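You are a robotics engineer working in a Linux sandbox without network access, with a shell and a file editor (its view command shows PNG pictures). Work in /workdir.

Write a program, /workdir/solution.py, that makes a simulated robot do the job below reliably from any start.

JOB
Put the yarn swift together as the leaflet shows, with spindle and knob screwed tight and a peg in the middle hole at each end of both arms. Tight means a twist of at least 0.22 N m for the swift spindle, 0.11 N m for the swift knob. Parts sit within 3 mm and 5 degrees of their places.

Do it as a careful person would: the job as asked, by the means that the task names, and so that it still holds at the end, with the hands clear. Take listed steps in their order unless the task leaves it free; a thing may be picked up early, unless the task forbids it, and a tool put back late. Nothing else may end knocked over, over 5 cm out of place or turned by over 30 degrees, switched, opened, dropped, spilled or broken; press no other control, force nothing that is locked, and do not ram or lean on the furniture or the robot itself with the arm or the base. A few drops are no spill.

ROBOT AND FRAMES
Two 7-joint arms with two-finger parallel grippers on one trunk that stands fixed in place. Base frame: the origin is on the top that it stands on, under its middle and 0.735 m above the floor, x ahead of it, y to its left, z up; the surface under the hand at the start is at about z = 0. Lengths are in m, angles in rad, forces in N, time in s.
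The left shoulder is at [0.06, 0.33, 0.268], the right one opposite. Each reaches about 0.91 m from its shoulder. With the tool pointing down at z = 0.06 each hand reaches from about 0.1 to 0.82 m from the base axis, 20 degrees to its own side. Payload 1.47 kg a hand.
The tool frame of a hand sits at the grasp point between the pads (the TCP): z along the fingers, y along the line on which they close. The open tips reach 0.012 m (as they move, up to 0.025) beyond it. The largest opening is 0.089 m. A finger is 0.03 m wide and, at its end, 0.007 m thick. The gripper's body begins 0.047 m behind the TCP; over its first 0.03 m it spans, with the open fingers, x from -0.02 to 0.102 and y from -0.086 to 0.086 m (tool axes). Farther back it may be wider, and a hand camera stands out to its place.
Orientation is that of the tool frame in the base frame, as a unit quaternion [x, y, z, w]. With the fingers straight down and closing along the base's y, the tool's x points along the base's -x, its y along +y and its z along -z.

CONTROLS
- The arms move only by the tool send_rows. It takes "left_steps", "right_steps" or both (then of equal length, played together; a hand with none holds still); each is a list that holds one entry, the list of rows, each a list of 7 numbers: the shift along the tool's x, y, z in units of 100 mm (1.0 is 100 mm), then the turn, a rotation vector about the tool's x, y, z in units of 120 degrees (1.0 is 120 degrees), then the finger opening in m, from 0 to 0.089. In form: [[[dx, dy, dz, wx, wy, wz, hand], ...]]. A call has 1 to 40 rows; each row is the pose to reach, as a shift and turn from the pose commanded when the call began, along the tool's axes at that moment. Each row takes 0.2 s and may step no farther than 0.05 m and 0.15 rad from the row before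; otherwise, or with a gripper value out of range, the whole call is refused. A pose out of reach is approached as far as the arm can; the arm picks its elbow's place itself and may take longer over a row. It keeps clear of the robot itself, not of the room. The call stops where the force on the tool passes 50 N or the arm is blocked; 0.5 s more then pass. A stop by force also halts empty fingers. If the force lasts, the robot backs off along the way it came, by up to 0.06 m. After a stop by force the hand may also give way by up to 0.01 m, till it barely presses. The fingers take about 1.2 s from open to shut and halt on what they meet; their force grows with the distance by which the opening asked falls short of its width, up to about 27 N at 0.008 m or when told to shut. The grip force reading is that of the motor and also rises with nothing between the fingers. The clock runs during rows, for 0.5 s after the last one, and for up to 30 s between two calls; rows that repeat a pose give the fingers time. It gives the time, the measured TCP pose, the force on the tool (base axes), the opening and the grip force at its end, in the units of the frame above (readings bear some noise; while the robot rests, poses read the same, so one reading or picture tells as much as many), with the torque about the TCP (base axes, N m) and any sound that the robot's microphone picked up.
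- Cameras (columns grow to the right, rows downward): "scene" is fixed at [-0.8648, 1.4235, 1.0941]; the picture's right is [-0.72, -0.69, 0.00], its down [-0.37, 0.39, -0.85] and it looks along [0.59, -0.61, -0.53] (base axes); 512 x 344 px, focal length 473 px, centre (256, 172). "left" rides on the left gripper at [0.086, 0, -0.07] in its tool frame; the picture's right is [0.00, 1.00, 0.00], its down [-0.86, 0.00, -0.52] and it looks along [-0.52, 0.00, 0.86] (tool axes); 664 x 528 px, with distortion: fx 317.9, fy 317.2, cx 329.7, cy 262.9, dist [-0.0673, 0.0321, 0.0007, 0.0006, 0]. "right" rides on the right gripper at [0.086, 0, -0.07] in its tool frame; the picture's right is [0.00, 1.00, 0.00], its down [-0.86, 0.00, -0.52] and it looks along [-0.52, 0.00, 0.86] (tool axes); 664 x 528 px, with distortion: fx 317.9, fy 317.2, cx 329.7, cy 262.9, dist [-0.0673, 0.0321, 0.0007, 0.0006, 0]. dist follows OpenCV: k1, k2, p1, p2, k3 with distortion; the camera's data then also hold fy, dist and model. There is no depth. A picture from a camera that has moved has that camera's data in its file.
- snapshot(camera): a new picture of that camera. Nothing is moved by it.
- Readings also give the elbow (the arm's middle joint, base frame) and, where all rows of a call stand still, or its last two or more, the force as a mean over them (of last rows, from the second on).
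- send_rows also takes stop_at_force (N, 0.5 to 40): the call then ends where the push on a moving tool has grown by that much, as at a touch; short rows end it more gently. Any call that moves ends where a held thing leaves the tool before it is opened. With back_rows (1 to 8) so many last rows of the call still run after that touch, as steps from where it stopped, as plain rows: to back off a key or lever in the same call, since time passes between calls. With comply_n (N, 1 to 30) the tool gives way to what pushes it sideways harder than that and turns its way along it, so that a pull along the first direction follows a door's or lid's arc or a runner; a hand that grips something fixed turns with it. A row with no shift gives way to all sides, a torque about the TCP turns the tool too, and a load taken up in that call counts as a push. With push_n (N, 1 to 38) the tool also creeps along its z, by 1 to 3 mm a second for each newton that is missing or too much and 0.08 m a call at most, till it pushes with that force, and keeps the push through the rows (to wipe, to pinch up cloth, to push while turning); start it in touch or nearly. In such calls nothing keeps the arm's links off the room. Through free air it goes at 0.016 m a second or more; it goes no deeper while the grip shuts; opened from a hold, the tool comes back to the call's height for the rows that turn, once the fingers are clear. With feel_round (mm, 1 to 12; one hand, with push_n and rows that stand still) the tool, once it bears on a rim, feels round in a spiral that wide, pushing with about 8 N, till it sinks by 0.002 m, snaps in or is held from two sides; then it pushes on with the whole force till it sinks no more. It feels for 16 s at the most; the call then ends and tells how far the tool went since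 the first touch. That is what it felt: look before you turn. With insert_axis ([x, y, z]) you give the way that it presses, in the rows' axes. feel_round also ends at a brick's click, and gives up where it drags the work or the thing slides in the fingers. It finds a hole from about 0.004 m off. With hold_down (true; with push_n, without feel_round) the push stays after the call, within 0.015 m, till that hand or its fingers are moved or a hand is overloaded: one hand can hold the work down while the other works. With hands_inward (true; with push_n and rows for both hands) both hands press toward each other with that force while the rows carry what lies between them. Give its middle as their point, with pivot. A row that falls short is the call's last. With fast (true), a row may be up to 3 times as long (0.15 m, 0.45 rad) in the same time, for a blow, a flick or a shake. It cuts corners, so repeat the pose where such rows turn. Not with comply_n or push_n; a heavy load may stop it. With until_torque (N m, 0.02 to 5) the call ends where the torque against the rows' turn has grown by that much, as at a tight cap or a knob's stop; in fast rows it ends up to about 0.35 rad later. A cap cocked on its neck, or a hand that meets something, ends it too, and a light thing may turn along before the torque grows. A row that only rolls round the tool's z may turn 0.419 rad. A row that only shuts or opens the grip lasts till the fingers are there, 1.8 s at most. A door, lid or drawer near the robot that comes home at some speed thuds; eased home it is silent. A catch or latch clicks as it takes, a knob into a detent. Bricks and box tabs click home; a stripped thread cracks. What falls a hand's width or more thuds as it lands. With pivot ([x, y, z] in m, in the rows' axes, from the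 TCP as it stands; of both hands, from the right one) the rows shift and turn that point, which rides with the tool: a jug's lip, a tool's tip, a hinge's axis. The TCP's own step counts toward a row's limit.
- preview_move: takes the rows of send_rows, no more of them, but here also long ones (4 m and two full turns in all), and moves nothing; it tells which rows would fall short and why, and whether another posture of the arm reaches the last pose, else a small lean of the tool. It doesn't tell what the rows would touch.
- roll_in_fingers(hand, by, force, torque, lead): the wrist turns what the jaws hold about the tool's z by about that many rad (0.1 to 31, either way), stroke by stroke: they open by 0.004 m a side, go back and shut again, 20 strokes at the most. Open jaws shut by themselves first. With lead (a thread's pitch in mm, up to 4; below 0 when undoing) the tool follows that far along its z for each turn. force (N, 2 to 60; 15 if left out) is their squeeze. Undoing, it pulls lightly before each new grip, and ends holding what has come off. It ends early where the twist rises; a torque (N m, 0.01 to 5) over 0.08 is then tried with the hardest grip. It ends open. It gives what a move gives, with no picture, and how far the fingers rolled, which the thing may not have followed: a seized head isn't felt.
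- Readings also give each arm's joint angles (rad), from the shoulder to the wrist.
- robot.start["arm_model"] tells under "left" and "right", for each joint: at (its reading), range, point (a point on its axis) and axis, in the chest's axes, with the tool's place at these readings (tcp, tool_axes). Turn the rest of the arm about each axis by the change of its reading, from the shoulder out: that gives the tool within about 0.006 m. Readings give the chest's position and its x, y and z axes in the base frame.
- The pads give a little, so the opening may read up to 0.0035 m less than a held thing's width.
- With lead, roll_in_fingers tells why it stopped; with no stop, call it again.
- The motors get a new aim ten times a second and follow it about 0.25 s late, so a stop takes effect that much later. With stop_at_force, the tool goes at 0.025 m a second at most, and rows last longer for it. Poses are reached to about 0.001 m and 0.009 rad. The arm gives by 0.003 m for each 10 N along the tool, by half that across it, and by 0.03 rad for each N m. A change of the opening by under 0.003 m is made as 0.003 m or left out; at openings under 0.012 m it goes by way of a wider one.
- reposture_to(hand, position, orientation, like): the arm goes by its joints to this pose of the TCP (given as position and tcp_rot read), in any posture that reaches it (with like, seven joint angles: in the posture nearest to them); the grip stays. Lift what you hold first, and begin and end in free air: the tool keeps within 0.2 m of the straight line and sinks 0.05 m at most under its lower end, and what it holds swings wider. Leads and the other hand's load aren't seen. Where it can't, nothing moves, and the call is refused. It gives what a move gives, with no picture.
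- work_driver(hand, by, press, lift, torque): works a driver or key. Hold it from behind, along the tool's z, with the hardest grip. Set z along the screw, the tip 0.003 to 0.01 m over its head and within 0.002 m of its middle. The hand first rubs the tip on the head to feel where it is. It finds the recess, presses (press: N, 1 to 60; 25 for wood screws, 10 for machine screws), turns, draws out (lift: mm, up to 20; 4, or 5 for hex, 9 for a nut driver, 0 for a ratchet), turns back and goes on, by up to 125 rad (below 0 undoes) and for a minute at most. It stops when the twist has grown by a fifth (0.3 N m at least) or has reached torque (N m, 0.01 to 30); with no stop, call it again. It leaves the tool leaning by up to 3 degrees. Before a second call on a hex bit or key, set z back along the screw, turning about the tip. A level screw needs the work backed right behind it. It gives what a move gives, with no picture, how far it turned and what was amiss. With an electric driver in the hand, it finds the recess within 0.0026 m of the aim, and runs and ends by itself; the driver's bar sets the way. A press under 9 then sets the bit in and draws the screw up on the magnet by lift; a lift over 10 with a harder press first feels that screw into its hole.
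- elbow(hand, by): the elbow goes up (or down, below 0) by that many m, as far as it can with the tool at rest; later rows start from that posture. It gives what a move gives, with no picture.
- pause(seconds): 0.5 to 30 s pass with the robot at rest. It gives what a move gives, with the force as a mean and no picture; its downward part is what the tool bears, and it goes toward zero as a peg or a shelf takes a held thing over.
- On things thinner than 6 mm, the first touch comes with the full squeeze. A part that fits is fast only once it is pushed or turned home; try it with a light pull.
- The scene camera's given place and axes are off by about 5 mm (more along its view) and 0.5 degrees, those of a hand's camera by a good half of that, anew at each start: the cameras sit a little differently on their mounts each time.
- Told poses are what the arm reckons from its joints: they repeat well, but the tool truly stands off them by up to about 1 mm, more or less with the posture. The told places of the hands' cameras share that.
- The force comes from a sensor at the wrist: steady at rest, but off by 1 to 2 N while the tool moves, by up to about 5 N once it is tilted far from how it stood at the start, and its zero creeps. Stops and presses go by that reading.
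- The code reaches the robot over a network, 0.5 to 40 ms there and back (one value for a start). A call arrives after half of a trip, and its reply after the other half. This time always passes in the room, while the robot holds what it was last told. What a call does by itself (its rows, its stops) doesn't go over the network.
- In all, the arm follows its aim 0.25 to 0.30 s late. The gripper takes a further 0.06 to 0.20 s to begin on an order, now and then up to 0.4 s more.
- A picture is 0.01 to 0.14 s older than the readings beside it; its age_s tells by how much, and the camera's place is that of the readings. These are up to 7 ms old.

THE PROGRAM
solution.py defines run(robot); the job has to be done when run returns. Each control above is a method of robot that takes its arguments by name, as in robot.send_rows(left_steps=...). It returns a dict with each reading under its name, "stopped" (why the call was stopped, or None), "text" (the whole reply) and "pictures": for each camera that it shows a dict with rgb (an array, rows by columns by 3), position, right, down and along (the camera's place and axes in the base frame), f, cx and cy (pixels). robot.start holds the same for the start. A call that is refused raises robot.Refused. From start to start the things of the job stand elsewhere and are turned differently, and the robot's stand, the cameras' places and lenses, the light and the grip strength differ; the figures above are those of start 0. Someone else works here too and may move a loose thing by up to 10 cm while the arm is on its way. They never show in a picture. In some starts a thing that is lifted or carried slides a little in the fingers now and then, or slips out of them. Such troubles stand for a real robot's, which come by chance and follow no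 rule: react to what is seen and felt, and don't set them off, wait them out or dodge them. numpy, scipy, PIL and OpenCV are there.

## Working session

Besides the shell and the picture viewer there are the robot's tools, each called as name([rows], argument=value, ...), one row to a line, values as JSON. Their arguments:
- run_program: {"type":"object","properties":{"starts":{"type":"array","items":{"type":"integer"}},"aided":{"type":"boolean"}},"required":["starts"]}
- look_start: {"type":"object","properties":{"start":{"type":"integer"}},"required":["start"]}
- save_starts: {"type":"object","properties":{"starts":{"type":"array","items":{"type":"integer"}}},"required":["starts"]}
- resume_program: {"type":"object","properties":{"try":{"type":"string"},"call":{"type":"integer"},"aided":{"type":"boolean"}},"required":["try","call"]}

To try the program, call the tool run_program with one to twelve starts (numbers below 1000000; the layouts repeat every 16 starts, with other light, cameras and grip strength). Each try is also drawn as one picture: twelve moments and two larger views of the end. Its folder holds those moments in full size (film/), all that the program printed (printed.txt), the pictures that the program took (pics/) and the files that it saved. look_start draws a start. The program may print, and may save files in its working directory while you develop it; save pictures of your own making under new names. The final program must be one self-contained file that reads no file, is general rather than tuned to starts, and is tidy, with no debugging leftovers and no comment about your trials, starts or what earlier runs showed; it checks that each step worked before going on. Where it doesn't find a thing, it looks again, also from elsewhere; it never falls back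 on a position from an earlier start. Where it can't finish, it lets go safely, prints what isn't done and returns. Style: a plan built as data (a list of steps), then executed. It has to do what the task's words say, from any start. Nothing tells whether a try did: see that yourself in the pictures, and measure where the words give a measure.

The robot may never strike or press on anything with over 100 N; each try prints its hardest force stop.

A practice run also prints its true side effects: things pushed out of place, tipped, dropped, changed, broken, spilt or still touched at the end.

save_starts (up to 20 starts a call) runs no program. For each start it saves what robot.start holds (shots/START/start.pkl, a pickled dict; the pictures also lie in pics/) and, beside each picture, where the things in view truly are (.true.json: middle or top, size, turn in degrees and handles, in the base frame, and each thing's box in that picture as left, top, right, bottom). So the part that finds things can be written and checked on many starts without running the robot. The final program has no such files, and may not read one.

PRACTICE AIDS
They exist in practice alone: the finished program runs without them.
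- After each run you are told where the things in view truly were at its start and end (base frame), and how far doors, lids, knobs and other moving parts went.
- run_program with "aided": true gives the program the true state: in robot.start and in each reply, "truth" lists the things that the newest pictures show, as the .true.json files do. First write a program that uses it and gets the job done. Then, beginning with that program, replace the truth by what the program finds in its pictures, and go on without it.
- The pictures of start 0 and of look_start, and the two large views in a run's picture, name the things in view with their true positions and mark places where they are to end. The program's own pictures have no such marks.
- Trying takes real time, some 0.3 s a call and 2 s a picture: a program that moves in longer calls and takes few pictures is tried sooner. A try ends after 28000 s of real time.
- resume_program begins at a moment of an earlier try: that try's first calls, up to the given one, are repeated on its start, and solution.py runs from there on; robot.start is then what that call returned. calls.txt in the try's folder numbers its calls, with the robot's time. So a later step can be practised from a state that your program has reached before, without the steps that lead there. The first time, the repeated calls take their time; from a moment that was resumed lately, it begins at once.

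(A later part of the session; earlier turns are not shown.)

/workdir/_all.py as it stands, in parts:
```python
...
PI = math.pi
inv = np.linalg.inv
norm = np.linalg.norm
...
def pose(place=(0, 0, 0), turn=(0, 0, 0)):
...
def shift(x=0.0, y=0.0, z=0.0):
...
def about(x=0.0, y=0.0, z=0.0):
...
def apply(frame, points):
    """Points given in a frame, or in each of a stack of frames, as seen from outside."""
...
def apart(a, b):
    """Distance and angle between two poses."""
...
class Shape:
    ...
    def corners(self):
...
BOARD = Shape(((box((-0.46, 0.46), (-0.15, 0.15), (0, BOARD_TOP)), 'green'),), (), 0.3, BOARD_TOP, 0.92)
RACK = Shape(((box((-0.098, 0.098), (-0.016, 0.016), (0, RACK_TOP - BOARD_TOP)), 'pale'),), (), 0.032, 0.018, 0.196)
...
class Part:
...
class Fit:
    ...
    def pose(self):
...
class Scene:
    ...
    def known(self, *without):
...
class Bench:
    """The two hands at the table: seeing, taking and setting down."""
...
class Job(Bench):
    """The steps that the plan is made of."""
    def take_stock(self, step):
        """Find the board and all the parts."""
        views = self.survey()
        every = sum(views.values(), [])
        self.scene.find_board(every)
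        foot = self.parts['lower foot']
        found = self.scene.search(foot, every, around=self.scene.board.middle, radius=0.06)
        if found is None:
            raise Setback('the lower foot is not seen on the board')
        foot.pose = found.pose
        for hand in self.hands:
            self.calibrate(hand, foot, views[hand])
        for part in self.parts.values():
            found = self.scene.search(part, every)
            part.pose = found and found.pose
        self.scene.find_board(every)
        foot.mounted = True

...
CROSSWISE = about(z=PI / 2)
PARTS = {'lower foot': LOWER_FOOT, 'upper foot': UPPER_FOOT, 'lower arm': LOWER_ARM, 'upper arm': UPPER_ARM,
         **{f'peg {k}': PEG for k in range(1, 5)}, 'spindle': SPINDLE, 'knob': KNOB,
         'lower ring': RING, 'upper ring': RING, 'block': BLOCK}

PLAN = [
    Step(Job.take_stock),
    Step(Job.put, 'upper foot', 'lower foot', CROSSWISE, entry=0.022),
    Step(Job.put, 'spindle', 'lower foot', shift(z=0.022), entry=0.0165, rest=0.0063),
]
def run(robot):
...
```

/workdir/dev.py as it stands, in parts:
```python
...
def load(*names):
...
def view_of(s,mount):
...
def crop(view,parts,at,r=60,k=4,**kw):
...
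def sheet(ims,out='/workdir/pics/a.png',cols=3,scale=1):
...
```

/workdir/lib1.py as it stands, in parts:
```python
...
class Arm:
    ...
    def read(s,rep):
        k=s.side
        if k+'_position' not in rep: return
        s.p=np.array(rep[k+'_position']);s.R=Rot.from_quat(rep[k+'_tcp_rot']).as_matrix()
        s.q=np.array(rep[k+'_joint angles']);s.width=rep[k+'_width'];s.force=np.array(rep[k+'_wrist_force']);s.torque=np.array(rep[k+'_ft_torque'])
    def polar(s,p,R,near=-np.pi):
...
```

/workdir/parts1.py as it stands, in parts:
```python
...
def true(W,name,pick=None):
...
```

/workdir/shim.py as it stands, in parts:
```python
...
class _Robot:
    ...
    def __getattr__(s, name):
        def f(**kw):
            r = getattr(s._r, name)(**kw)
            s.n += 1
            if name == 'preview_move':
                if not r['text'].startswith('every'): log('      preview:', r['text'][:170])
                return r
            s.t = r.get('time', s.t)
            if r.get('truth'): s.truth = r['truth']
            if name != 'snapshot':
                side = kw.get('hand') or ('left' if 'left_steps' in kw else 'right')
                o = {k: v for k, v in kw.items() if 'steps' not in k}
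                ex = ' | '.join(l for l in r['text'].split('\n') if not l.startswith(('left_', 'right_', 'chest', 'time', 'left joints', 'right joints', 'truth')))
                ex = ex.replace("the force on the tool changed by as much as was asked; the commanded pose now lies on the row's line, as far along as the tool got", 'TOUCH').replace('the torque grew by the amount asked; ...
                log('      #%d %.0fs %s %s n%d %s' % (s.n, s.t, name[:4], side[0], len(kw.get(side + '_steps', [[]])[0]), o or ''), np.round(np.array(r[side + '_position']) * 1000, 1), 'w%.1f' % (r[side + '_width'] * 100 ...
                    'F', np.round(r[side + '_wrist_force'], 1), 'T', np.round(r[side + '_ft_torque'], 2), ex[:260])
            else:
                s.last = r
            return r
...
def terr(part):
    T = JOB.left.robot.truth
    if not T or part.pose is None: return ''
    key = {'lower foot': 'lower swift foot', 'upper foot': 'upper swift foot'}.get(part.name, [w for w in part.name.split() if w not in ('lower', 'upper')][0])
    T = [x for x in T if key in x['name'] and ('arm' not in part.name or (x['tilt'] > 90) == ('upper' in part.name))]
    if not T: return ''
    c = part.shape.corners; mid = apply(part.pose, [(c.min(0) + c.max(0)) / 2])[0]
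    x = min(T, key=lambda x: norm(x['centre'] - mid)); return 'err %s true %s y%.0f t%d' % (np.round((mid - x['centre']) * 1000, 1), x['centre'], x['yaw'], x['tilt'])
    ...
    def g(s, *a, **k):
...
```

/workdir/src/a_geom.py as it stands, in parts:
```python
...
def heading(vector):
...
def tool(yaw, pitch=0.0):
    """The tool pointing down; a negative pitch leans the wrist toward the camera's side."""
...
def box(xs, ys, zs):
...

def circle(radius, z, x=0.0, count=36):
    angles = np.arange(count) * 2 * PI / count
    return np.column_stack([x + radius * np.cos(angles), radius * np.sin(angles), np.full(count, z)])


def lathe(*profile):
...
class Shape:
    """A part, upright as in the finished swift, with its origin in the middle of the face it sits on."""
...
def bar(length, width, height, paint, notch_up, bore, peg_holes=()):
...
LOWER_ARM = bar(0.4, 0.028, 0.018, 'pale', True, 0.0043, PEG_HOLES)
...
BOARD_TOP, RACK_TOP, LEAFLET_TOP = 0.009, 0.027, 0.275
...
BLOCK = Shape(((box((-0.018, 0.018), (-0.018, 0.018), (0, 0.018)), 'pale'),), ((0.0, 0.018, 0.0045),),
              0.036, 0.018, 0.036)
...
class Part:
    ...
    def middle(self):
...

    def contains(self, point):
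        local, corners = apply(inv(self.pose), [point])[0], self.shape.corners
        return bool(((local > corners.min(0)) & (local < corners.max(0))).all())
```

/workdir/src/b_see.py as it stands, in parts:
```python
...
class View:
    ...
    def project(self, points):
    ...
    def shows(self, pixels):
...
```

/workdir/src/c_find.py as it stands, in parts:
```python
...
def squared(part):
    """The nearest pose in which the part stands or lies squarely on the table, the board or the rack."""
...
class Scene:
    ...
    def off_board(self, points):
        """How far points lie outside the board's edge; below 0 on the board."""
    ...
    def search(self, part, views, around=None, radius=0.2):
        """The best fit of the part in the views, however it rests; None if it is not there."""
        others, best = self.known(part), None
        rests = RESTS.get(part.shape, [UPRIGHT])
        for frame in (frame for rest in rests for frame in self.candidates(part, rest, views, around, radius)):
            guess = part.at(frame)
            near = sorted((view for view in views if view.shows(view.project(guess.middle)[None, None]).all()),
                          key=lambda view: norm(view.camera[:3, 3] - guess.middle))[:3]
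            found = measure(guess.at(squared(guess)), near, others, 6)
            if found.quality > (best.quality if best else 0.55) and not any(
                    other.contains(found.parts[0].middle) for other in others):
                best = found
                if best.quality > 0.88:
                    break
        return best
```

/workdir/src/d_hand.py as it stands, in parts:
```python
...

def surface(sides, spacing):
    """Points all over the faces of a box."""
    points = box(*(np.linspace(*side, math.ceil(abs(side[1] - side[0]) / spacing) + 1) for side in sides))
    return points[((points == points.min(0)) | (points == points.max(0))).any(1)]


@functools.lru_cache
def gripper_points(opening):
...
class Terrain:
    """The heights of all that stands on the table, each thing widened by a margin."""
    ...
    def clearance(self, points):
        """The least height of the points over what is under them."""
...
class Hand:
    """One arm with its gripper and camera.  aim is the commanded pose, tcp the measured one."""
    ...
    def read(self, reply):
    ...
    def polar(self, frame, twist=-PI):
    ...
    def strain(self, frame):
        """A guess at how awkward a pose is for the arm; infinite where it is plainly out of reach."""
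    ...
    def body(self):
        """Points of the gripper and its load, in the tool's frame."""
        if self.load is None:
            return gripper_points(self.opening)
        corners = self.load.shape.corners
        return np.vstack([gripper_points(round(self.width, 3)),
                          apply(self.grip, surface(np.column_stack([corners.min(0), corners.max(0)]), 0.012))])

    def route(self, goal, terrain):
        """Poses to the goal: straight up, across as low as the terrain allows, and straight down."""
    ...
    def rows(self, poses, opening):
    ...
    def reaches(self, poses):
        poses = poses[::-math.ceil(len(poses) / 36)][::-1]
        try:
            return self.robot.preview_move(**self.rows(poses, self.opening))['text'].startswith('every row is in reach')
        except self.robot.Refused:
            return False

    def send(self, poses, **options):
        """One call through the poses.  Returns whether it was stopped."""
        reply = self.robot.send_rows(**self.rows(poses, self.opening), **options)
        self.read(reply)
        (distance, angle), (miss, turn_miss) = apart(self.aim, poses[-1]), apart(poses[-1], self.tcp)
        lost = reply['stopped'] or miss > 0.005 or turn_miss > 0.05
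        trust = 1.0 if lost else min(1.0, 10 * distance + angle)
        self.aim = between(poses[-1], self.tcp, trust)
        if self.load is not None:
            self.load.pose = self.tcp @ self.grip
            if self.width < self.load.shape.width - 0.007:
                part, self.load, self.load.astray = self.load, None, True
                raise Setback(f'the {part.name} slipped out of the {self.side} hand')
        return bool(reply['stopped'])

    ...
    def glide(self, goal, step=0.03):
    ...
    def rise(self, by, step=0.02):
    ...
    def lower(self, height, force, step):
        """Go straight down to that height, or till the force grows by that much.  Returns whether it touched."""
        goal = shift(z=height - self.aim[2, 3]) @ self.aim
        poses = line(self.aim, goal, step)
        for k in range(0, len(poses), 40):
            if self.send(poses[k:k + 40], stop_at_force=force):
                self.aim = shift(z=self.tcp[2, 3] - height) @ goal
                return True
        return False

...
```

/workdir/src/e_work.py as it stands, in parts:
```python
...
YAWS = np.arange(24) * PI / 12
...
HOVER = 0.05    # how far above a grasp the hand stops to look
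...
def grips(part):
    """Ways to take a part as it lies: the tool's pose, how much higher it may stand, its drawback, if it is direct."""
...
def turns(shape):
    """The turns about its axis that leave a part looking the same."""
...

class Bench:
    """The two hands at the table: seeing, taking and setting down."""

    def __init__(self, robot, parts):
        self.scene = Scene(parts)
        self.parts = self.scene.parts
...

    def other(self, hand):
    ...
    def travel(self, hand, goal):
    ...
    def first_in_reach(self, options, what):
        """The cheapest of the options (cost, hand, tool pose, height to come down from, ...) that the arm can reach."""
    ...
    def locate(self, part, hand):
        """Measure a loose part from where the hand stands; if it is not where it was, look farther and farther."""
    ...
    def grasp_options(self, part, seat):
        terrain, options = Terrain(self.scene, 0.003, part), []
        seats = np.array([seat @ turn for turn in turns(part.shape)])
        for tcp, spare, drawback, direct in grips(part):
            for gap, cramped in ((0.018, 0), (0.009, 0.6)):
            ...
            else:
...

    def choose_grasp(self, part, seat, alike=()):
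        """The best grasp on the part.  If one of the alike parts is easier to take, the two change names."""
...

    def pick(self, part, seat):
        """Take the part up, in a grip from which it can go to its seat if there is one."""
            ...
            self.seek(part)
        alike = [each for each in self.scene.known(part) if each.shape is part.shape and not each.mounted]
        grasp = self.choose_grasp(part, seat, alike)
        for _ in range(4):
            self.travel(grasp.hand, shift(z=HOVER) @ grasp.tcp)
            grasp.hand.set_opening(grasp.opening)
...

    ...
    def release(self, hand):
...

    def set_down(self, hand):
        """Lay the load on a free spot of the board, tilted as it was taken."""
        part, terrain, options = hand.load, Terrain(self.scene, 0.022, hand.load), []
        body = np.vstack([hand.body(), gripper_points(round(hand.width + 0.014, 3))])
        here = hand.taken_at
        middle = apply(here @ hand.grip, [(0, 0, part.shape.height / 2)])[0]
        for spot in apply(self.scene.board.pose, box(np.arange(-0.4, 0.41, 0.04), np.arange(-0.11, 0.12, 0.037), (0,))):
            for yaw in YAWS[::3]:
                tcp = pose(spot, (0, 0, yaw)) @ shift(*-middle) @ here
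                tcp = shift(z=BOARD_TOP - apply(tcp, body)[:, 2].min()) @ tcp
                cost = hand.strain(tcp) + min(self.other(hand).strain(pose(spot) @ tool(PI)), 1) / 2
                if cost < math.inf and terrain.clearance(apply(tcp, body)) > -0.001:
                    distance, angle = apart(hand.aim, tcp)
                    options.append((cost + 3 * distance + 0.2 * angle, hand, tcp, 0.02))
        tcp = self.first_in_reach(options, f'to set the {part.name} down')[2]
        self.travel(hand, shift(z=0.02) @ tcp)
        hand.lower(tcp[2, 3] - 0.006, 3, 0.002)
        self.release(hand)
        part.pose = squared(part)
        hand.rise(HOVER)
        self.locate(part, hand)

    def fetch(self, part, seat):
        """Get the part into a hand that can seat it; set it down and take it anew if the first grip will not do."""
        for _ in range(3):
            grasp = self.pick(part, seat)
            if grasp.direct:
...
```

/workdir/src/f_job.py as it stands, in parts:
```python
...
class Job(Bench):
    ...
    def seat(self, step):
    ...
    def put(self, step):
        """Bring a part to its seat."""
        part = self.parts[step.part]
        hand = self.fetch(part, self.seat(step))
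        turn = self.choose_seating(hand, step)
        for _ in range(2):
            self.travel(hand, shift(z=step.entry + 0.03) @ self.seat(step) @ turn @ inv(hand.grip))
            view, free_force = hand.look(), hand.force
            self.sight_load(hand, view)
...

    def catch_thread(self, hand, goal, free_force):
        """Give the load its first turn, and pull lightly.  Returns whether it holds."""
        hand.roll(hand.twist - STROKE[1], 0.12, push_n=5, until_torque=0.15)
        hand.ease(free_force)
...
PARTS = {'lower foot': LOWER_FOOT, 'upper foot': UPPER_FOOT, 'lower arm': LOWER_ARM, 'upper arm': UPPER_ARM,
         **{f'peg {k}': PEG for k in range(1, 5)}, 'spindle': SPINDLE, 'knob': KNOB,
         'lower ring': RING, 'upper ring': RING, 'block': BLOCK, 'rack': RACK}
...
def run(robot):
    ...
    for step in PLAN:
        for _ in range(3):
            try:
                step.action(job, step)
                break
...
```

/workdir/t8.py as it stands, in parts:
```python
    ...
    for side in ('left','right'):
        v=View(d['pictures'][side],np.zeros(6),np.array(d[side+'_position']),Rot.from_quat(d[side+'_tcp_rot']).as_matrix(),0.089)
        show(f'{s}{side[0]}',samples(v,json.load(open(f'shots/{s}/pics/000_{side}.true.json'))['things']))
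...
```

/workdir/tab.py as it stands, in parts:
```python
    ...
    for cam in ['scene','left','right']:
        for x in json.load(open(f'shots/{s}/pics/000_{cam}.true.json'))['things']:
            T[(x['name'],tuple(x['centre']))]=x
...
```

```bash
cd /workdir && python - <<'EOF'
def sub(f,a,b):
    s=open(f).read(); assert s.count(a)==1,(f,a,s.count(a)); open(f,'w').write(s.replace(a,b))
sub('src/d_hand.py','''                part, self.load, self.load.astray = self.load, None, True
''','''                part, self.load = self.load, None
                part.astray = True
''')
EOF
cat > mock.py <<'EOF'
"""kinematic dry run of the plan on the 16 layouts, without pictures"""
from dev import *
import _all,json,traceback
V=int(__import__('os').environ.get('V',0))
def layout(s):
    T={}
    for cam in ['scene','left','right']:
        for x in json.load(open(f'shots/{s}/pics/000_{cam}.true.json'))['things']: T[(x['name'],tuple(x['centre']))]=x
    t=list(T.values());g=lambda k:[x for x in t if k in x['name']]
    bx,by,_=g('board')[0]['centre'];P={'board':pose((bx,by,0),(0,0,-PI/2)),'lower foot':pose((bx,by,.009),(0,0,PI/2)),'block':pose((bx-.09,by+.25,.009)),'rack':pose((bx,by-.332,.009),(0,0,PI/2))}
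    def at(x,h,tl=0):
        return pose(x['centre'],(0,-np.radians(x['tilt']) if tl else 0,0))@about(z=np.radians(x['yaw']))@shift(z=-h/2)
    for k in range(4): P[f'peg {k+1}']=pose((bx,by-.26-.048*k,.027))
    for x in g('swift arm'): P['upper arm' if x['tilt']>90 else 'lower arm']=at(x,.018)
    P['upper foot']=at(g('upper swift')[0],.022) if g('upper swift') else pose((bx-.06,by+.42,.009),(0,0,1.3))
    P['knob']=at(g('knob')[0],.024,1) if g('knob') else pose((bx-.095,by-.3,.009))
    r=[at(x,.008,1) for x in g('ring')]+[pose((bx-.17,by+.3,0)),pose((bx-.1,by+.4,.009))]
    P['lower ring'],P['upper ring']=r[:2]
    x=g('spindle')[0] if g('spindle') else dict(centre=[bx-.08,by+.12,.026],yaw=0)
    P['spindle']=pose(x['centre'],(0,0,np.radians(x['yaw']+90+(0 if s%2 else 180))))@about(y=PI/2)@shift(z=-.026) if 0 else pose(x['centre'],(0,0,np.radians(x['yaw'])))@about(y=PI/2)@shift(z=-.026)
    return P
class Mock:
    class Refused(Exception): pass
    def __init__(s,k):
        s.start=pickle.load(open(f'shots/{k}/start.pkl','rb'));s.r=dict(s.start);s.t=0;s.n=0;s.strokes=0;s.job=None;s.target=None
    def preview_move(s,**kw): return {'text':'every row is in reach'}
    def send_rows(s,**kw):
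        side='left' if 'left_steps' in kw else 'right';rows=np.array(kw[side+'_steps'][0]);h=getattr(s.job,side);assert 1<=len(rows)<=40
        last=np.zeros(7);tw=h.twist;stopped=None
        if 'until_torque' in kw and 'push_n' in kw:
            s.strokes+=1
            if s.strokes%8 in(7,0): stopped='torque'
        if kw.get('stop_at_force')==2: stopped='force'
        for r in rows:
            d,a=apart(pose(last[:3]*.1,last[3:6]*2*PI/3),pose(r[:3]*.1,r[3:6]*2*PI/3));pure=norm((r-last)[:5])<1e-6
            assert d<=.05 and a<=(.419 if pure else .15),('row too long',d,a);last=r
            T=h.aim@pose(r[:3]*.1,r[3:6]*2*PI/3);tw=h.polar(T,tw)[3];assert -2*PI+.1<tw<-.1,('twist',tw)
        s.t+=len(rows)*.2+.5;s.n+=1
        s.r[side+'_position']=T[:3,3];s.r[side+'_tcp_rot']=Rotation.from_matrix(T[:3,:3]).as_quat();j=list(s.r[side+'_joint angles']);j[6]=(tw+PI)*h.outward;s.r[side+'_joint angles']=j
        w=rows[-1,6]
        if w==0:
            if h.opening==0 and h.width<0.036 and h.width>0.01 and getattr(h,'shut',0): w=h.width
            else:
                tip=apply(T,[(0,0,.02)])[0];w=min(s.job.scene.known(),key=lambda p:np.abs(apply(inv(p.pose),[tip])[0]-apply(inv(p.pose),[tip])[0].clip(p.shape.corners.min(0),p.shape.corners.max(0))).sum()+(p.shape is RACK)).shape.width
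            h.shut=1
        else: h.shut=0
        s.r[side+'_width']=w;s.r['stopped']=stopped;return dict(s.r)
class FF(Fit):
    quality=1.0
    def share(s,*a,**k): return 1.0
_all.fit=lambda parts,*a,**k:FF(parts,None)
_all.measure=lambda part,*a,**k:FF([part.at(part.pose)],None)
Hand.look=lambda s:None
def feel(s,hand,step,goal,*a):
    hand.glide(shift(z=step.rest)@goal);return True
Job.feel_in=feel
def stock(s,step):
    s.left.robot.job=s;s.scene.board=Part('board',BOARD,P['board'])
    for n,p in s.parts.items(): p.pose=P.get(n)
    s.parts['lower foot'].mounted=True
_all.PLAN[0].action=stock
cg=Bench.choose_grasp
def cg2(s,part,seat,*a):
    t0=time.time();g=cg(s,part,seat,*a)
    if a: out.append('%s:%s%s%s'%(part.name.replace('lower ','l').replace('upper ','u'),g.hand.side[0].upper(),'' if g.direct else '*','' if time.time()-t0<3 else '(%.0fs)'%(time.time()-t0)))
    if V: print(part.name,g.hand.side,g.hand.polar(g.tcp),g.opening,g.direct)
    return g
Bench.choose_grasp=cg2
for k in map(int,sys.argv[1:]) if sys.argv[1:] else range(16):
    P=layout(k);R=Mock(k);out=[];t0=time.time()
    try: _all.run(R)
    except Exception: traceback.print_exc()
    print(k,' '.join(out),'| %d calls %.0fs cpu %.0f'%(R.n,R.t,time.time()-t0),flush=True)
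EOF
python mock.py 8 0 2>&1 | tail -30
```

```text
8 ufoot:L spindle:L lring:L larm:L uarm:L uring:L knob:L peg 1:R peg 2:L peg 3:L peg 4:R | 226 calls 549s cpu 9
0 ufoot:L spindle:R lring:L larm:L uarm:R uring:L knob:L peg 1:R peg 2:L peg 3:R peg 4:L | 240 calls 608s cpu 10
```

```bash
cd /workdir && (python mock.py 1 2 3 4 5 6 7 > o1.txt 2>&1 & python mock.py 9 10 11 12 13 14 15 > o2.txt 2>&1; wait); cat o1.txt o2.txt; python mk.py
```

```text
1 ufoot:L spindle:L lring:L larm:L uarm:R uring:L* uring:R knob:R peg 1:R peg 2:R peg 3:R peg 4:R | 234 calls 566s cpu 8
2 ufoot:R spindle:L lring:L larm:L uarm:R uring:L knob:L peg 1:R peg 2:L peg 3:R peg 4:L | 230 calls 579s cpu 9
3 ufoot:L spindle:L lring:R larm:L uarm:R uring:R* uring:R knob:R peg 1:R peg 2:R peg 3:R peg 4:R | 237 calls 563s cpu 8
Traceback (most recent call last):
  File "/workdir/mock.py", line 71, in <module>
    try: _all.run(R)
         ~~~~~~~~^^^
  File "/workdir/_all.py", line 1310, in run
    step.action(job, step)
    ~~~~~~~~~~~^^^^^^^^^^^
  File "/workdir/_all.py", line 1183, in put
    hand = self.fetch(part, self.seat(step))
  File "/workdir/_all.py", line 1104, in fetch
    grasp = self.pick(part, seat)
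  File "/workdir/_all.py", line 1036, in pick
    grasp = self.choose_grasp(part, seat, alike)
  File "/workdir/mock.py", line 64, in cg2
    t0=time.time();g=cg(s,part,seat,*a)
                     ~~^^^^^^^^^^^^^^^^
  File "/workdir/_all.py", line 1027, in choose_grasp
    _, hand, tcp, _, opening, direct, chosen = self.first_in_reach(options, f'to the {part.name}')
                                               ~~~~~~~~~~~~~~~~~~~^^^^^^^^^^^^^^^^^^^^^^^^^^^^^^^^
  File "/workdir/_all.py", line 918, in first_in_reach
    self.park(self.other(hand))
    ~~~~~~~~~^^^^^^^^^^^^^^^^^^
  File "/workdir/_all.py", line 908, in park
    hand.play(self.route(hand, rest))
    ~~~~~~~~~^^^^^^^^^^^^^^^^^^^^^^^^
  File "/workdir/_all.py", line 808, in play
    if self.send(chunk) or apart(self.tcp, chunk[-1])[0] > 0.012 or apart(self.tcp, chunk[-1])[1] > 0.1:
       ~~~~~~~~~^^^^^^^
  File "/workdir/_all.py", line 789, in send
    reply = self.robot.send_rows(**self.rows(poses, self.opening), **options)
  File "/workdir/mock.py", line 37, in send_rows
    T=h.aim@pose(r[:3]*.1,r[3:6]*2*PI/3);tw=h.polar(T,tw)[3];assert -2*PI+.1<tw<-.1,('twist',tw)
                                                                    ^^^^^^^^^^^^^^^
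AssertionError: ('twist', np.float64(-0.06079078617877043))
4  | 0 calls 0s cpu 0
5 ufoot:L spindle:L lring:R larm:L uarm:R uring:L knob:R peg 1:R peg 2:R peg 3:R peg 4:R | 230 calls 559s cpu 8
6 ufoot:L spindle:L lring:L larm:L uarm:R uring:R knob:L peg 1:R peg 2:L peg 3:R peg 4:R | 234 calls 586s cpu 8
no hand has a free way to the upper ring
no hand has a free way to the upper ring
no hand has a free way to the upper ring
7 ufoot:L spindle:L lring:L larm:L uarm:L uring:R* | 118 calls 288s cpu 4
no hand has a free way to the upper ring
no hand has a free way to the upper ring
no hand has a free way to the upper ring
9 ufoot:L spindle:R lring:L* lring:L larm:L uarm:L uring:L* | 126 calls 298s cpu 5
no hand has a free way to the upper ring
no hand has a free way to the upper ring
no hand has a free way to the upper ring
10 ufoot:R spindle:L lring:L larm:L uarm:L uring:L* | 113 calls 268s cpu 4
Traceback (most recent call last):
  File "/workdir/mock.py", line 71, in <module>
    try: _all.run(R)
         ~~~~~~~~^^^
  File "/workdir/_all.py", line 1310, in run
    step.action(job, step)
    ~~~~~~~~~~~^^^^^^^^^^^
  File "/workdir/_all.py", line 1183, in put
    hand = self.fetch(part, self.seat(step))
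  File "/workdir/_all.py", line 1104, in fetch
    grasp = self.pick(part, seat)
  File "/workdir/_all.py", line 1038, in pick
    self.travel(grasp.hand, shift(z=HOVER) @ grasp.tcp)
    ~~~~~~~~~~~^^^^^^^^^^^^^^^^^^^^^^^^^^^^^^^^^^^^^^^^
  File "/workdir/_all.py", line 912, in travel
    hand.play(self.route(hand, goal))
    ~~~~~~~~~^^^^^^^^^^^^^^^^^^^^^^^^
  File "/workdir/_all.py", line 808, in play
    if self.send(chunk) or apart(self.tcp, chunk[-1])[0] > 0.012 or apart(self.tcp, chunk[-1])[1] > 0.1:
       ~~~~~~~~~^^^^^^^
  File "/workdir/_all.py", line 789, in send
    reply = self.robot.send_rows(**self.rows(poses, self.opening), **options)
  File "/workdir/mock.py", line 37, in send_rows
    T=h.aim@pose(r[:3]*.1,r[3:6]*2*PI/3);tw=h.polar(T,tw)[3];assert -2*PI+.1<tw<-.1,('twist',tw)
                                                                    ^^^^^^^^^^^^^^^
AssertionError: ('twist', np.float64(-6.199881682437781))
11 ufoot:L | 2 calls 9s cpu 0
12 ufoot:L spindle:L lring:R larm:L uarm:R uring:R* uring:R knob:R* knob:L peg 1:R peg 2:R peg 3:R peg 4:R | 252 calls 611s cpu 9
no hand has a free way to the upper ring
no hand has a free way to the upper ring
no hand has a free way to the upper ring
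13 ufoot:L spindle:L lring:R larm:L uarm:R | 110 calls 267s cpu 3
no hand has a free way to the upper ring
no hand has a free way to the upper ring
no hand has a free way to the upper ring
14 ufoot:L spindle:R lring:L larm:L uarm:L uring:L* | 117 calls 276s cpu 4
no hand has a free way to the spindle
no hand has a free way to the spindle
no hand has a free way to the spindle
15 ufoot:R | 14 calls 35s cpu 0
```

```bash
cd /workdir && python - <<'EOF'
def sub(f,a,b):
    s=open(f).read(); assert s.count(a)==1,(f,a,s.count(a)); open(f,'w').write(s.replace(a,b))
sub('src/a_geom.py','''    def contains(self, point):
        local, corners = apply(inv(self.pose), [point])[0], self.shape.corners
        return bool(((local > corners.min(0)) & (local < corners.max(0))).all())
''','''    def skin(self):
        """Points all over the box round the part."""
        corners = self.shape.corners
        return apply(self.pose, surface(np.column_stack([corners.min(0), corners.max(0)]), 0.012))

    def gap(self, points, axes=3):
        """How far the nearest of the points lies from the box round the part; with 2 axes, as seen from above."""
        local, corners = apply(inv(self.pose), points), self.shape.corners
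        return norm((local - local.clip(corners.min(0), corners.max(0)))[:, :axes], axis=1).min()
''')
sub('src/c_find.py','''            if found.quality > (best.quality if best else 0.55) and not any(
                    other.contains(found.parts[0].middle) for other in others):''','''            if found.quality > (best.quality if best else 0.55) and all(
                    other.gap([found.parts[0].middle]) > 0 for other in others):''')
surf='''def surface(sides, spacing):
    """Points all over the faces of a box."""
    points = box(*(np.linspace(*side, math.ceil(abs(side[1] - side[0]) / spacing) + 1) for side in sides))
    return points[((points == points.min(0)) | (points == points.max(0))).any(1)]


'''
sub('src/d_hand.py',surf,'')
sub('src/a_geom.py','def circle(',surf+'def circle(')
sub('src/d_hand.py','''        corners = self.load.shape.corners
        return np.vstack([gripper_points(round(self.width, 3)),
                          apply(self.grip, surface(np.column_stack([corners.min(0), corners.max(0)]), 0.012))])
''','''        return np.vstack([gripper_points(round(self.width, 3)), self.load.at(self.grip).skin()])
''')
s=open('src/e_work.py').read()
a=s.index('    def set_down(self, hand):');b=s.index('    def fetch(')
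s=s[:a]+'''    def set_down(self, hand):
        """Lay the load, tilted as it was taken, on a free spot of the board that the swift will not need."""
        part, terrain, options = hand.load, Terrain(self.scene, 0.018, hand.load), []
        body = np.vstack([hand.body(), gripper_points(round(hand.width + 0.014, 3))])
        site = [Part('arm', LOWER_ARM, self.parts['lower foot'].pose @ about(z=yaw)) for yaw in (0, PI / 2)]
        taken = part.at(hand.taken_at @ hand.grip)
        yaws = YAWS[::3] - heading(taken.pose[:3, 0]) * bool(part.shape.length)
        for spot in apply(self.scene.board.pose, box(np.arange(-0.4, 0.41, 0.04), np.arange(-0.11, 0.12, 0.037), (0,))):
            for yaw in yaws:
                tcp = pose(spot, (0, 0, yaw)) @ shift(*-taken.middle) @ hand.taken_at
                tcp = shift(z=BOARD_TOP - apply(tcp @ hand.grip, part.shape.corners)[:, 2].min()) @ tcp
                cost = hand.strain(tcp) + min(self.other(hand).strain(pose(spot) @ tool(PI)), 1) / 2
                if cost < math.inf and terrain.clearance(apply(tcp, body)) > -0.004:
                    laid = part.at(tcp @ hand.grip)
                    if not any(in_the_way(laid, arm) for arm in site) and self.scene.off_board(laid.skin()).max() < 0:
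                        distance, angle = apart(hand.aim, tcp)
                        options.append((cost + 3 * distance + 0.2 * angle, hand, tcp, 0.02))
        tcp = self.first_in_reach(options, f'to set the {part.name} down')[2]
        self.travel(hand, shift(z=0.02) @ tcp)
        hand.lower(tcp[2, 3] - 0.008, 3, 0.002)
        self.release(hand)
        part.pose = squared(part.at(tcp @ hand.grip))
        hand.rise(HOVER)
        self.locate(part, hand)

'''+s[b:]
s=s.replace('''class Bench:
''','''def in_the_way(part, bar):
    """Whether a loose part lies under a bar's place, or so near it that the fingers would find no room."""
    return bar.gap(part.skin(), 2) < 0.008 or bar.gap([part.middle], 2) < part.shape.width / 2 + 0.03


class Bench:
''')
s=s.replace('''        alike = [each for each in self.scene.known(part) if each.shape is part.shape and not each.mounted]
        grasp = self.choose_grasp(part, seat, alike)''','''        grasp = self.choose_grasp(part, seat, alike)''')
s=s.replace('def pick(self, part, seat):','def pick(self, part, seat=None, alike=()):')
s=s.replace('''        seats = np.array([seat @ turn for turn in turns(part.shape)])
''','''        seats = np.array([(part.pose if seat is None else seat) @ turn for turn in turns(part.shape)])
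''')
s=s.replace('''        for _ in range(3):
            grasp = self.pick(part, seat)
''','''        alike = [each for each in self.scene.known(part) if each.shape is part.shape and not each.mounted]
        for _ in range(3):
            grasp = self.pick(part, seat, alike)
''')
open('src/e_work.py','w').write(s)
sub('src/f_job.py','''        part = self.parts[step.part]
        hand = self.fetch(part, self.seat(step))
''','''        part = self.parts[step.part]
        for other in self.scene.known(part) if part.shape.length else ():
            if not other.mounted and other.shape not in (BLOCK, RACK) and in_the_way(other, part.at(self.seat(step))):
                self.set_down(self.pick(other).hand)
        hand = self.fetch(part, self.seat(step))
''')
sub('mock.py',"assert -2*PI+.1<tw<-.1,('twist',tw)","assert -2*PI+.1<tw<-.1 or s.n<6,('twist',tw)")
sub('mock.py',"[pose((bx-.17,by+.3,0)),pose((bx-.1,by+.4,.009))]","[pose((bx-.12,by+.33,.009)),pose((bx-.1,by+.4,.009))]")
sub('mock.py',"if a: out","if a and 1: out")
EOF
(python mock.py 0 1 2 3 4 5 6 7 > o1.txt 2>&1 & python mock.py 8 9 10 11 12 13 14 15 > o2.txt 2>&1; wait); cat o1.txt o2.txt; python t11.py 009_start15 010_start3 010_start12 2>&1 | cut -c1-90
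```

```text
0 ufoot:L spindle:R lring:L larm:L uarm:R uring:L knob:L peg 1:R peg 2:L peg 3:R peg 4:L | 240 calls 608s cpu 9
1 ufoot:L spindle:L lring:L larm:L uarm:R uring:L* uring:R knob:R peg 1:R peg 2:R peg 3:R peg 4:R | 234 calls 566s cpu 9
2 ufoot:R spindle:L lring:L larm:L uarm:R uring:L knob:L peg 1:R peg 2:L peg 3:R peg 4:L | 230 calls 579s cpu 9
3 ufoot:L spindle:L lring:R larm:L uarm:R uring:R* uring:R knob:R peg 1:R peg 2:R peg 3:R peg 4:R | 237 calls 563s cpu 9
4 ufoot:L spindle:R lring:R larm:L uarm:R uring:L* uring:L knob:L peg 1:R peg 2:L peg 3:R peg 4:R | 251 calls 627s cpu 10
5 ufoot:L spindle:L lring:R larm:L uarm:R uring:L knob:R peg 1:R peg 2:R peg 3:R peg 4:R | 230 calls 560s cpu 9
6 ufoot:L spindle:L lring:L larm:L uarm:R uring:R knob:L peg 1:R peg 2:L peg 3:R peg 4:R | 234 calls 586s cpu 9
7 ufoot:L spindle:L lring:L larm:L uarm:L uring:R* uring:L knob:L peg 1:R peg 2:R peg 3:R peg 4:R | 241 calls 594s cpu 10
8 ufoot:L spindle:L lring:L larm:L uarm:L uring:L knob:L peg 1:R peg 2:L peg 3:L peg 4:R | 226 calls 549s cpu 8
9 ufoot:L spindle:R lring:L larm:L uarm:L uring:L* uring:L knob:L peg 1:R peg 2:L peg 3:L peg 4:R | 240 calls 593s cpu 9
10 ufoot:R spindle:L lring:L larm:L uarm:L uring:L knob:L peg 1:L peg 2:L peg 3:L peg 4:R | 222 calls 544s cpu 8
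11 ufoot:L spindle:L lring:L larm:L uarm:L uring:L knob:L peg 1:L peg 2:L peg 3:L peg 4:R | 220 calls 530s cpu 8
12 ufoot:L spindle:L lring:R larm:L uarm:R uring:R* uring:R knob:R* knob:L peg 1:R peg 2:R peg 3:R peg 4:R | 252 calls 611s cpu 10
13 ufoot:L spindle:L lring:R larm:L uarm:R uring:R knob:L peg 1:R peg 2:R peg 3:R peg 4:R | 235 calls 586s cpu 9
14 ufoot:L spindle:R lring:L larm:L uarm:L uring:L knob:L peg 1:L peg 2:L peg 3:L peg 4:R | 225 calls 549s cpu 9
no hand has a free way to the upper ring
no hand has a free way to the upper ring
no hand has a free way to the upper ring
15 spindle:R ufoot:R spindle:L lring:L larm:L uarm:R | 118 calls 280s cpu 4
009_start15 board [ 0.3399 -0.0504  0.0003] [-90.2279   0.1034   0.0058] 0.8s
  pre 0.8557894736842105 [ 0.3415 -0.0547  0.0092] 1.0s
  lower foot  q 0.99 [-0.5  0.   0.1] tilt 0/0 2.7s
  upper foot  q 1.00 [ 0.1 -0.4  0.1] tilt 0/0 2.7s
  lower arm   q 0.99 [ 0.2 -0.4  0.1] tilt 0/0 1.9s
  upper arm   q 0.99 [-1.2  0.5  0.1] tilt 0/180 2.0s
  peg 0       q 0.93 [-0.3  0.4 -0.2] tilt 0/0 0.7s
  peg 1       q 0.83 [-0.6  0.6 -0.2] tilt 0/0 1.2s
  peg 2       q 0.81 [-0.5  0.5 -0.2] tilt 0/0 1.5s
  peg 3       q 0.79 [-1.1  0.7 -0.3] tilt 0/0 2.3s
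  spindle     q 0.98 [-0.3 -0.2  0. ] tilt 90/90 1.9s
  knob        q 0.88 [-1.3  0.3 -0.5] tilt 12/0 0.8s
  ring 1      q 0.94 [-0.6 -0.1  0. ] tilt 0/0 0.5s
  ring 2      q 0.94 [-1.  -0.6 -0. ] tilt 0/0 0.5s
  block       q 0.99 [0.2493 0.201  0.0091] 0.7s
  board [ 0.3394 -0.05   -0.0005] [-89.9881   0.0527  -0.0638]
010_start3 board [ 0.3381 -0.0512  0.0005] [-89.8594  -0.1336   0.0167] 0.9s
  pre 0.8679279689993162 [ 0.3376 -0.0502  0.0092] 1.2s
  lower foot  q 0.99 [ 0.1 -0.3  0. ] tilt 0/0 2.5s
  upper foot  q 0.99 [ 0.5 -0.3  2. ] tilt 0/1 2.4s
  lower arm   q 1.00 [ 0.  -0.6  0.1] tilt 0/0 2.5s
  upper arm   q 1.00 [ 0.2 -0.   0.2] tilt 0/180 2.0s
  peg 0       q 0.84 [ 0.   0.2 -0.3] tilt 0/0 1.1s
  peg 1       q 0.80 [-0.   0.1 -0.3] tilt 0/0 1.2s
  peg 2       q 0.79 [ 0.1 -0.  -0.3] tilt 0/0 1.3s
  peg 3       q 0.78 [-0.   0.1 -0.3] tilt 0/0 1.3s
  spindle     q 1.00 [0. 0. 0.] tilt 90/90 1.9s
  knob        q 0.96 [ 0.4 -0.  -0. ] tilt 0/0 0.6s
  ring 1      q 0.95 [-0.3 -0.2  0. ] tilt 0/0 0.6s
  ring 2      q 1.00 [ 0.1 -0.   0.1] tilt 31/31 0.8s
  block       q 0.99 [0.2496 0.2007 0.009 ] 0.6s
  board [ 0.34   -0.0507  0.    ] [-90.0134  -0.0297  -0.09  ]
010_start12 board [ 0.3386 -0.1527 -0.0006] [-90.0879  -0.0243   0.0271] 0.8s
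  pre 0.9867469879518072 [ 0.3405 -0.1532  0.006 ] 0.9s
  lower foot  q 0.99 [-0.7 -0.6  0.1] tilt 0/0 2.7s
  upper foot  q 0.99 [-0.5  0.2  0.9] tilt 0/1 2.7s
  lower arm   q 0.98 [-1.6 -1.5  0.1] tilt 0/0 2.9s
  upper arm   q 1.00 [ 0.5 -0.6  0.1] tilt 0/180 2.0s
  peg 0       q 0.96 [ 0.3 -0.8 -0.3] tilt 0/0 0.6s
  peg 1       q 0.91 [ 0.3 -0.6 -0.3] tilt 0/0 0.7s
  peg 2       q 0.92 [ 0.3 -0.5 -0.3] tilt 0/0 0.6s
  peg 3       q 0.96 [ 0.3 -0.8 -0.3] tilt 0/0 0.6s
  spindle     q 0.93 [-1.8 -0.3 -0. ] tilt 90/90 2.0s
  knob        q 0.94 [ 1.2 -0.2 -3.2] tilt 21/27 0.5s
  ring 1      q 0.94 [-1.4 -0.7  0. ] tilt 0/0 0.5s
  ring 2      q 1.00 [-0.7 -0.4  0.8] tilt 18/18 0.5s
  block       q 1.00 [0.251  0.0995 0.0115] 0.6s
  board [ 0.3395 -0.1496  0.    ] [-90.0159  -0.0229  -0.141 ]
```

```bash
cd /workdir && cat > t17.py <<'EOF'
import sys;sys.argv=['x','99'] if 0 else sys.argv
src=open('mock.py').read().split("for k in map(int")[0];exec(src)
P=layout(15);R=Mock(15);J=Job(R,[Part(n,s) for n,s in PARTS.items()]);stock(J,None)
p=min((J.parts[n] for n in('lower ring','upper ring')),key=lambda p:p.middle[0]);print(p.middle)
T=Terrain(J.scene,0.003,p);n=0
for tcp,spare,dr,di in grips(p):
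    c=T.clearance(apply(tcp,gripper_points(0.039)))
    if c>-0.003: print(J.right.polar(tcp),'%.4f'%c,J.left.strain(tcp),J.right.strain(tcp))
o=J.grasp_options(p,J.parts['lower foot'].pose);print(len(o))
for x in sorted(o,key=lambda x:x[0])[:8]:
    try: r=J.route(x[1],shift(z=HOVER)@x[2]);print(x[0],x[1].side,x[1].polar(x[2]),len(r))
    except Setback as e: print(x[0],x[1].side,x[1].polar(x[2]),e)
EOF
python t17.py | tail -32; ls runs/009_start15/pics | head; grep -i -n "reach\|prev" runs/004_start15/printed.txt | head -20
```

```text
[0.059 0.249 0.004]
[ 0.5737  1.575   0.0253 -0.266  -0.0657 -0.2412] -0.0017 inf 0.1653809351143615
[ 0.5774  1.5733  0.0274 -0.2643 -0.1097 -0.4054] -0.0008 0.4533705624481081 0.16557877903676133
[ 0.5736  1.5725  0.0253 -0.0017 -0.0004 -0.25  ] -0.0017 inf inf
[ 0.5773  1.5725  0.0274 -0.0017 -0.0007 -0.42  ] -0.0008 0.44003017886241647 inf
1
5.759389178097808 left [ 0.0827 -1.5829  0.0297 -3.1295 -0.0051  0.42  ] the left hand has no clear way
000_left.json
000_left.png
000_right.json
000_right.png
000_scene.json
000_scene.png
006_left.json
006_left.png
010_left.json
010_left.png
3:own 0 0.09 bbbbb left hand would fall short: row 7, 8, 9 (row 7: the arm would meet the robot's body; short by 0.01 m and 0.105 rad; no clear posture reaches the last pose from here)
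4:own 0 0.11 bxbbx left hand would fall short: row 8, 9 (row 8: joint 4, 7 at its end (1 is at the shoulder); short by 0.026 m and 0.279 rad; no clear posture reaches the last pose from here)
5:own 0 0.13 xxbxb left hand would fall short: row 8, 9 (row 8: the arm would meet the robot's body; short by 0.018 m and 0.227 rad; no clear posture reaches the last pose from here; it does with the tool turned by [-0.
6:own 0 0.15 xxbxb left hand would fall short: row 8, 9 (row 8: the arm would meet the robot's body; short by 0.017 m and 0.227 rad; no clear posture reaches the last pose from here; it does with the tool turned by [-0.
7:own 0 0.17 xxxxb left hand would fall short: row 8, 9 (row 8: the arm would meet the robot's body; short by 0.007 m and 0.105 rad; no clear posture reaches the last pose from here; it does with the tool turned by [-0.
8:own 0 0.19 ++++b left hand would fall short: row 9 (row 9: the arm would meet the robot's body; short by 0.056 m and 0.0 rad; another posture of the arm reaches the last pose)
9:own 0 0.21 +++++ every row is in reach
10:own 0.25 0.09 bb left hand would fall short: row 3, 4 (row 3: the arm would meet the robot's body; short by 0.025 m and 0.07 rad; no clear posture reaches the last pose from here)
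11:own 0.25 0.11 +b left hand would fall short: row 3, 4 (row 3: the arm would meet the robot's body; short by 0.005 m and 0.017 rad; no clear posture reaches the last pose from here)
12:own 0.25 0.13 ++ every row is in reach
13:own 0.25 0.15 ++ every row is in reach
14:own 0.25 0.17 ++ every row is in reach
15:own 0.25 0.19 ++ every row is in reach
16:own 0.25 0.21 ++ every row is in reach
17:own 0.5 0.09 +b left hand would fall short: row 4, 5 (row 4: the arm would meet the robot's body; short by 0.027 m and 0.087 rad; no clear posture reaches the last pose from here)
18:own 0.5 0.11 +b left hand would fall short: row 4, 5 (row 4: the arm would meet the robot's body; short by 0.008 m and 0.017 rad; no clear posture reaches the last pose from here)
19:own 0.5 0.13 ++ every row is in reach
20:own 0.5 0.15 ++ every row is in reach
21:own 0.5 0.17 ++ every row is in reach
22:own 0.5 0.19 ++ every row is in reach
```

```bash
cd /workdir && cat runs/004_start15/printed.txt | cut -c1-150 | sed -n '23,200p' | awk '{print}' | grep -v "^own" | head -70; python - <<'EOF'
from dev import *
S=pickle.load(open('runs/009_start15/shots.pkl','rb'))
ims=[]
for s in S:
    if s['tag']!='survey': continue
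    v=view_of(s,np.zeros(6));p=np.array([0.059,0.249,0.004])
    if v.shows(v.project(p)[None,None]).all():
        ims.append(crop(v,[Part('c',Shape(((lathe((0.064,0),(0.064,0.002)),'white'),)),pose((0.06,0.33,0))),Part('c',Shape(((lathe((0.05,0),(0.05,0.002)),'white'),)),pose((0.03,0,0)))],p,r=200,k=1))
sheet(ims)
EOF
```

```text
0.66 every row is in reach
0.7 every row is in reach
0.72 every row is in reach
0.74 left hand would fall short: row 7, 8 (row 7: the arm is stretched; short by 0.035 m and 0.052 rad; no clear posture reaches the last pose from he
[0.0997 0.6497 0.3002] [-1.274 -0.546 -0.14   2.332 -0.068  1.349  1.646]
[3.497e-01 3.000e-04 2.491e-01] [ 0.565 -0.113  0.274  2.098  0.033  1.157 -1.592]
other [0.059, 0.249, 0.027] 0 xxxxx right hand would fall short: row 5, 6, 7, 8 (row 5: the arm would meet the other arm; short by 0.018 m and 0.087 r
other [0.059, 0.249, 0.027] 0.25 xxxxx right hand would fall short: row 6, 7, 8, 9 (row 6: the arm would meet the other arm; short by 0.011 m and 0.05
other [0.059, 0.249, 0.027] 0.5 bxbxx right hand would fall short: row 11 (row 11: the arm would meet the robot's body; short by 0.07 m and 0.0 rad; n
other [0.127, 0.239, 0.027] 0 xxxxx right hand would fall short: row 9, 10, 11 (row 9: the arm would meet the other arm; short by 0.041 m and 0.367 ra
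other [0.127, 0.239, 0.027] 0.25 xxxxx right hand would fall short: row 11, 12 (row 11: the arm would meet the other arm; short by 0.03 m and 0.262 ra
other [0.127, 0.239, 0.027] 0.5 ++bxx every row is in reach
other [0.159, 0.334, 0.036] 0 xxxxx right hand would fall short: row 6, 7, 8 (row 6: the arm would meet the other arm; short by 0.043 m and 0.227 rad;
other [0.159, 0.334, 0.036] 0.25 xxxxx right hand would fall short: row 7, 8, 9 (row 7: the arm would meet the other arm; short by 0.026 m and 0.14 ra
other [0.159, 0.334, 0.036] 0.5 xxxxx right hand would fall short: row 9, 10, 11 (row 9: the arm would meet the other arm; short by 0.017 m and 0.087 
other [0.156, 0.381, 0.027] 0 xxxxx right hand would fall short: row 4, 5, 6, 7 (row 4: the arm would meet the other arm; short by 0.006 m and 0.035 r
other [0.156, 0.381, 0.027] 0.25 xxxxx right hand would fall short: row 5, 6, 7, 8 (row 5: the arm would meet the other arm; short by 0.02 m and 0.087
other [0.156, 0.381, 0.027] 0.5 xxxxx right hand would fall short: row 7, 8, 9 (row 7: the arm is stretched; short by 0.052 m and 0.209 rad; no clear 
other [0.185, 0.288, 0.03] 0 xxxxx right hand would fall short: row 7, 8, 9 (row 7: the arm would meet the other arm; short by 0.011 m and 0.087 rad; 
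other [0.185, 0.288, 0.03] 0.25 xxxxx right hand would fall short: row 9, 10 (row 9: the arm would meet the other arm; short by 0.04 m and 0.279 rad; 
other [0.185, 0.288, 0.03] 0.5 +xxxx every row is in reach
other [0.187, 0.254, 0.03] 0 xxxxx right hand would fall short: row 9, 10 (row 9: the arm would meet the other arm; short by 0.039 m and 0.332 rad; no
other [0.187, 0.254, 0.03] 0.25 xxxxx right hand would fall short: row 10 (row 10: the arm would meet the other arm; short by 0.014 m and 0.105 rad; a
other [0.187, 0.254, 0.03] 0.5 +++bx every row is in reach
other [0.211, 0.286, 0.04] 0 xxxxx right hand would fall short: row 8, 9 (row 8: the arm would meet the other arm; short by 0.042 m and 0.297 rad; no 
other [0.211, 0.286, 0.04] 0.25 xxxxx right hand would fall short: row 9 (row 9: the arm would meet the other arm; short by 0.009 m and 0.07 rad; anot
other [0.211, 0.286, 0.04] 0.5 +++bx every row is in reach
[ 0.1  0.1 -0.1] [-1.8  1.  -2.9] [-0.1  0.2  0. ]
[ 0.4 -0.2  0. ] [-1.8  1.  -2.9] [0.  0.1 0.1]
[-0.6  0.2  0.2] [-1.8  1.  -2.9] [-0.2  0.   0.1]
[ 0.6 -0.2  0. ] [-1.8  1.   6. ] [0.  0.  0.1]
[-0.1  0.2 -0.2] [ 3.5 -1.9 -1.1] [-0.1 -0.2  0.2]
[-0.3  0.  -0.1] [ 1.8 -1.  -1.1] [-0.1  0.1  0.1]
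[-0.3  0.1 -0.1] [ 1.8 -1.  -1.1] [-0.1  0.   0.1]
[ 0.8 -0.4  0.4] [-1.8  1.   1.6] [-0.2 -0.2 -0.1]
[0.1 0.1 0.4] [-1.8  1.   1.6] [-0.2  0.1  0.1]
[-0.9  0.4  0.2] [-1.8  1.   1.6] [-0.1  0.1  0.3]
[ 0.1  0.2 -0.7] [-1.8  1.   1.6] [-0.1 -0.1  0.2]
[-0.1 -0.6  0.4] [ 5.3 -2.9  1.6] [0.  0.2 0.1]
[ 0.3 -0.1 -0.1] [ 3.5 -1.9 -1.1] [ 0.1 -0.3  0.3]
[-0.2  0.   0.3] [ 1.   1.8 -2.9] [-0.2  0.   0.1]
[-0.2  0.   0.3] [ 1.   1.8 -2.9] [-0.1 -0.1  0.1]
[-0.2  0.   0.3] [ 1.   1.8 -2.9] [-0.1 -0.1  0.2]
```

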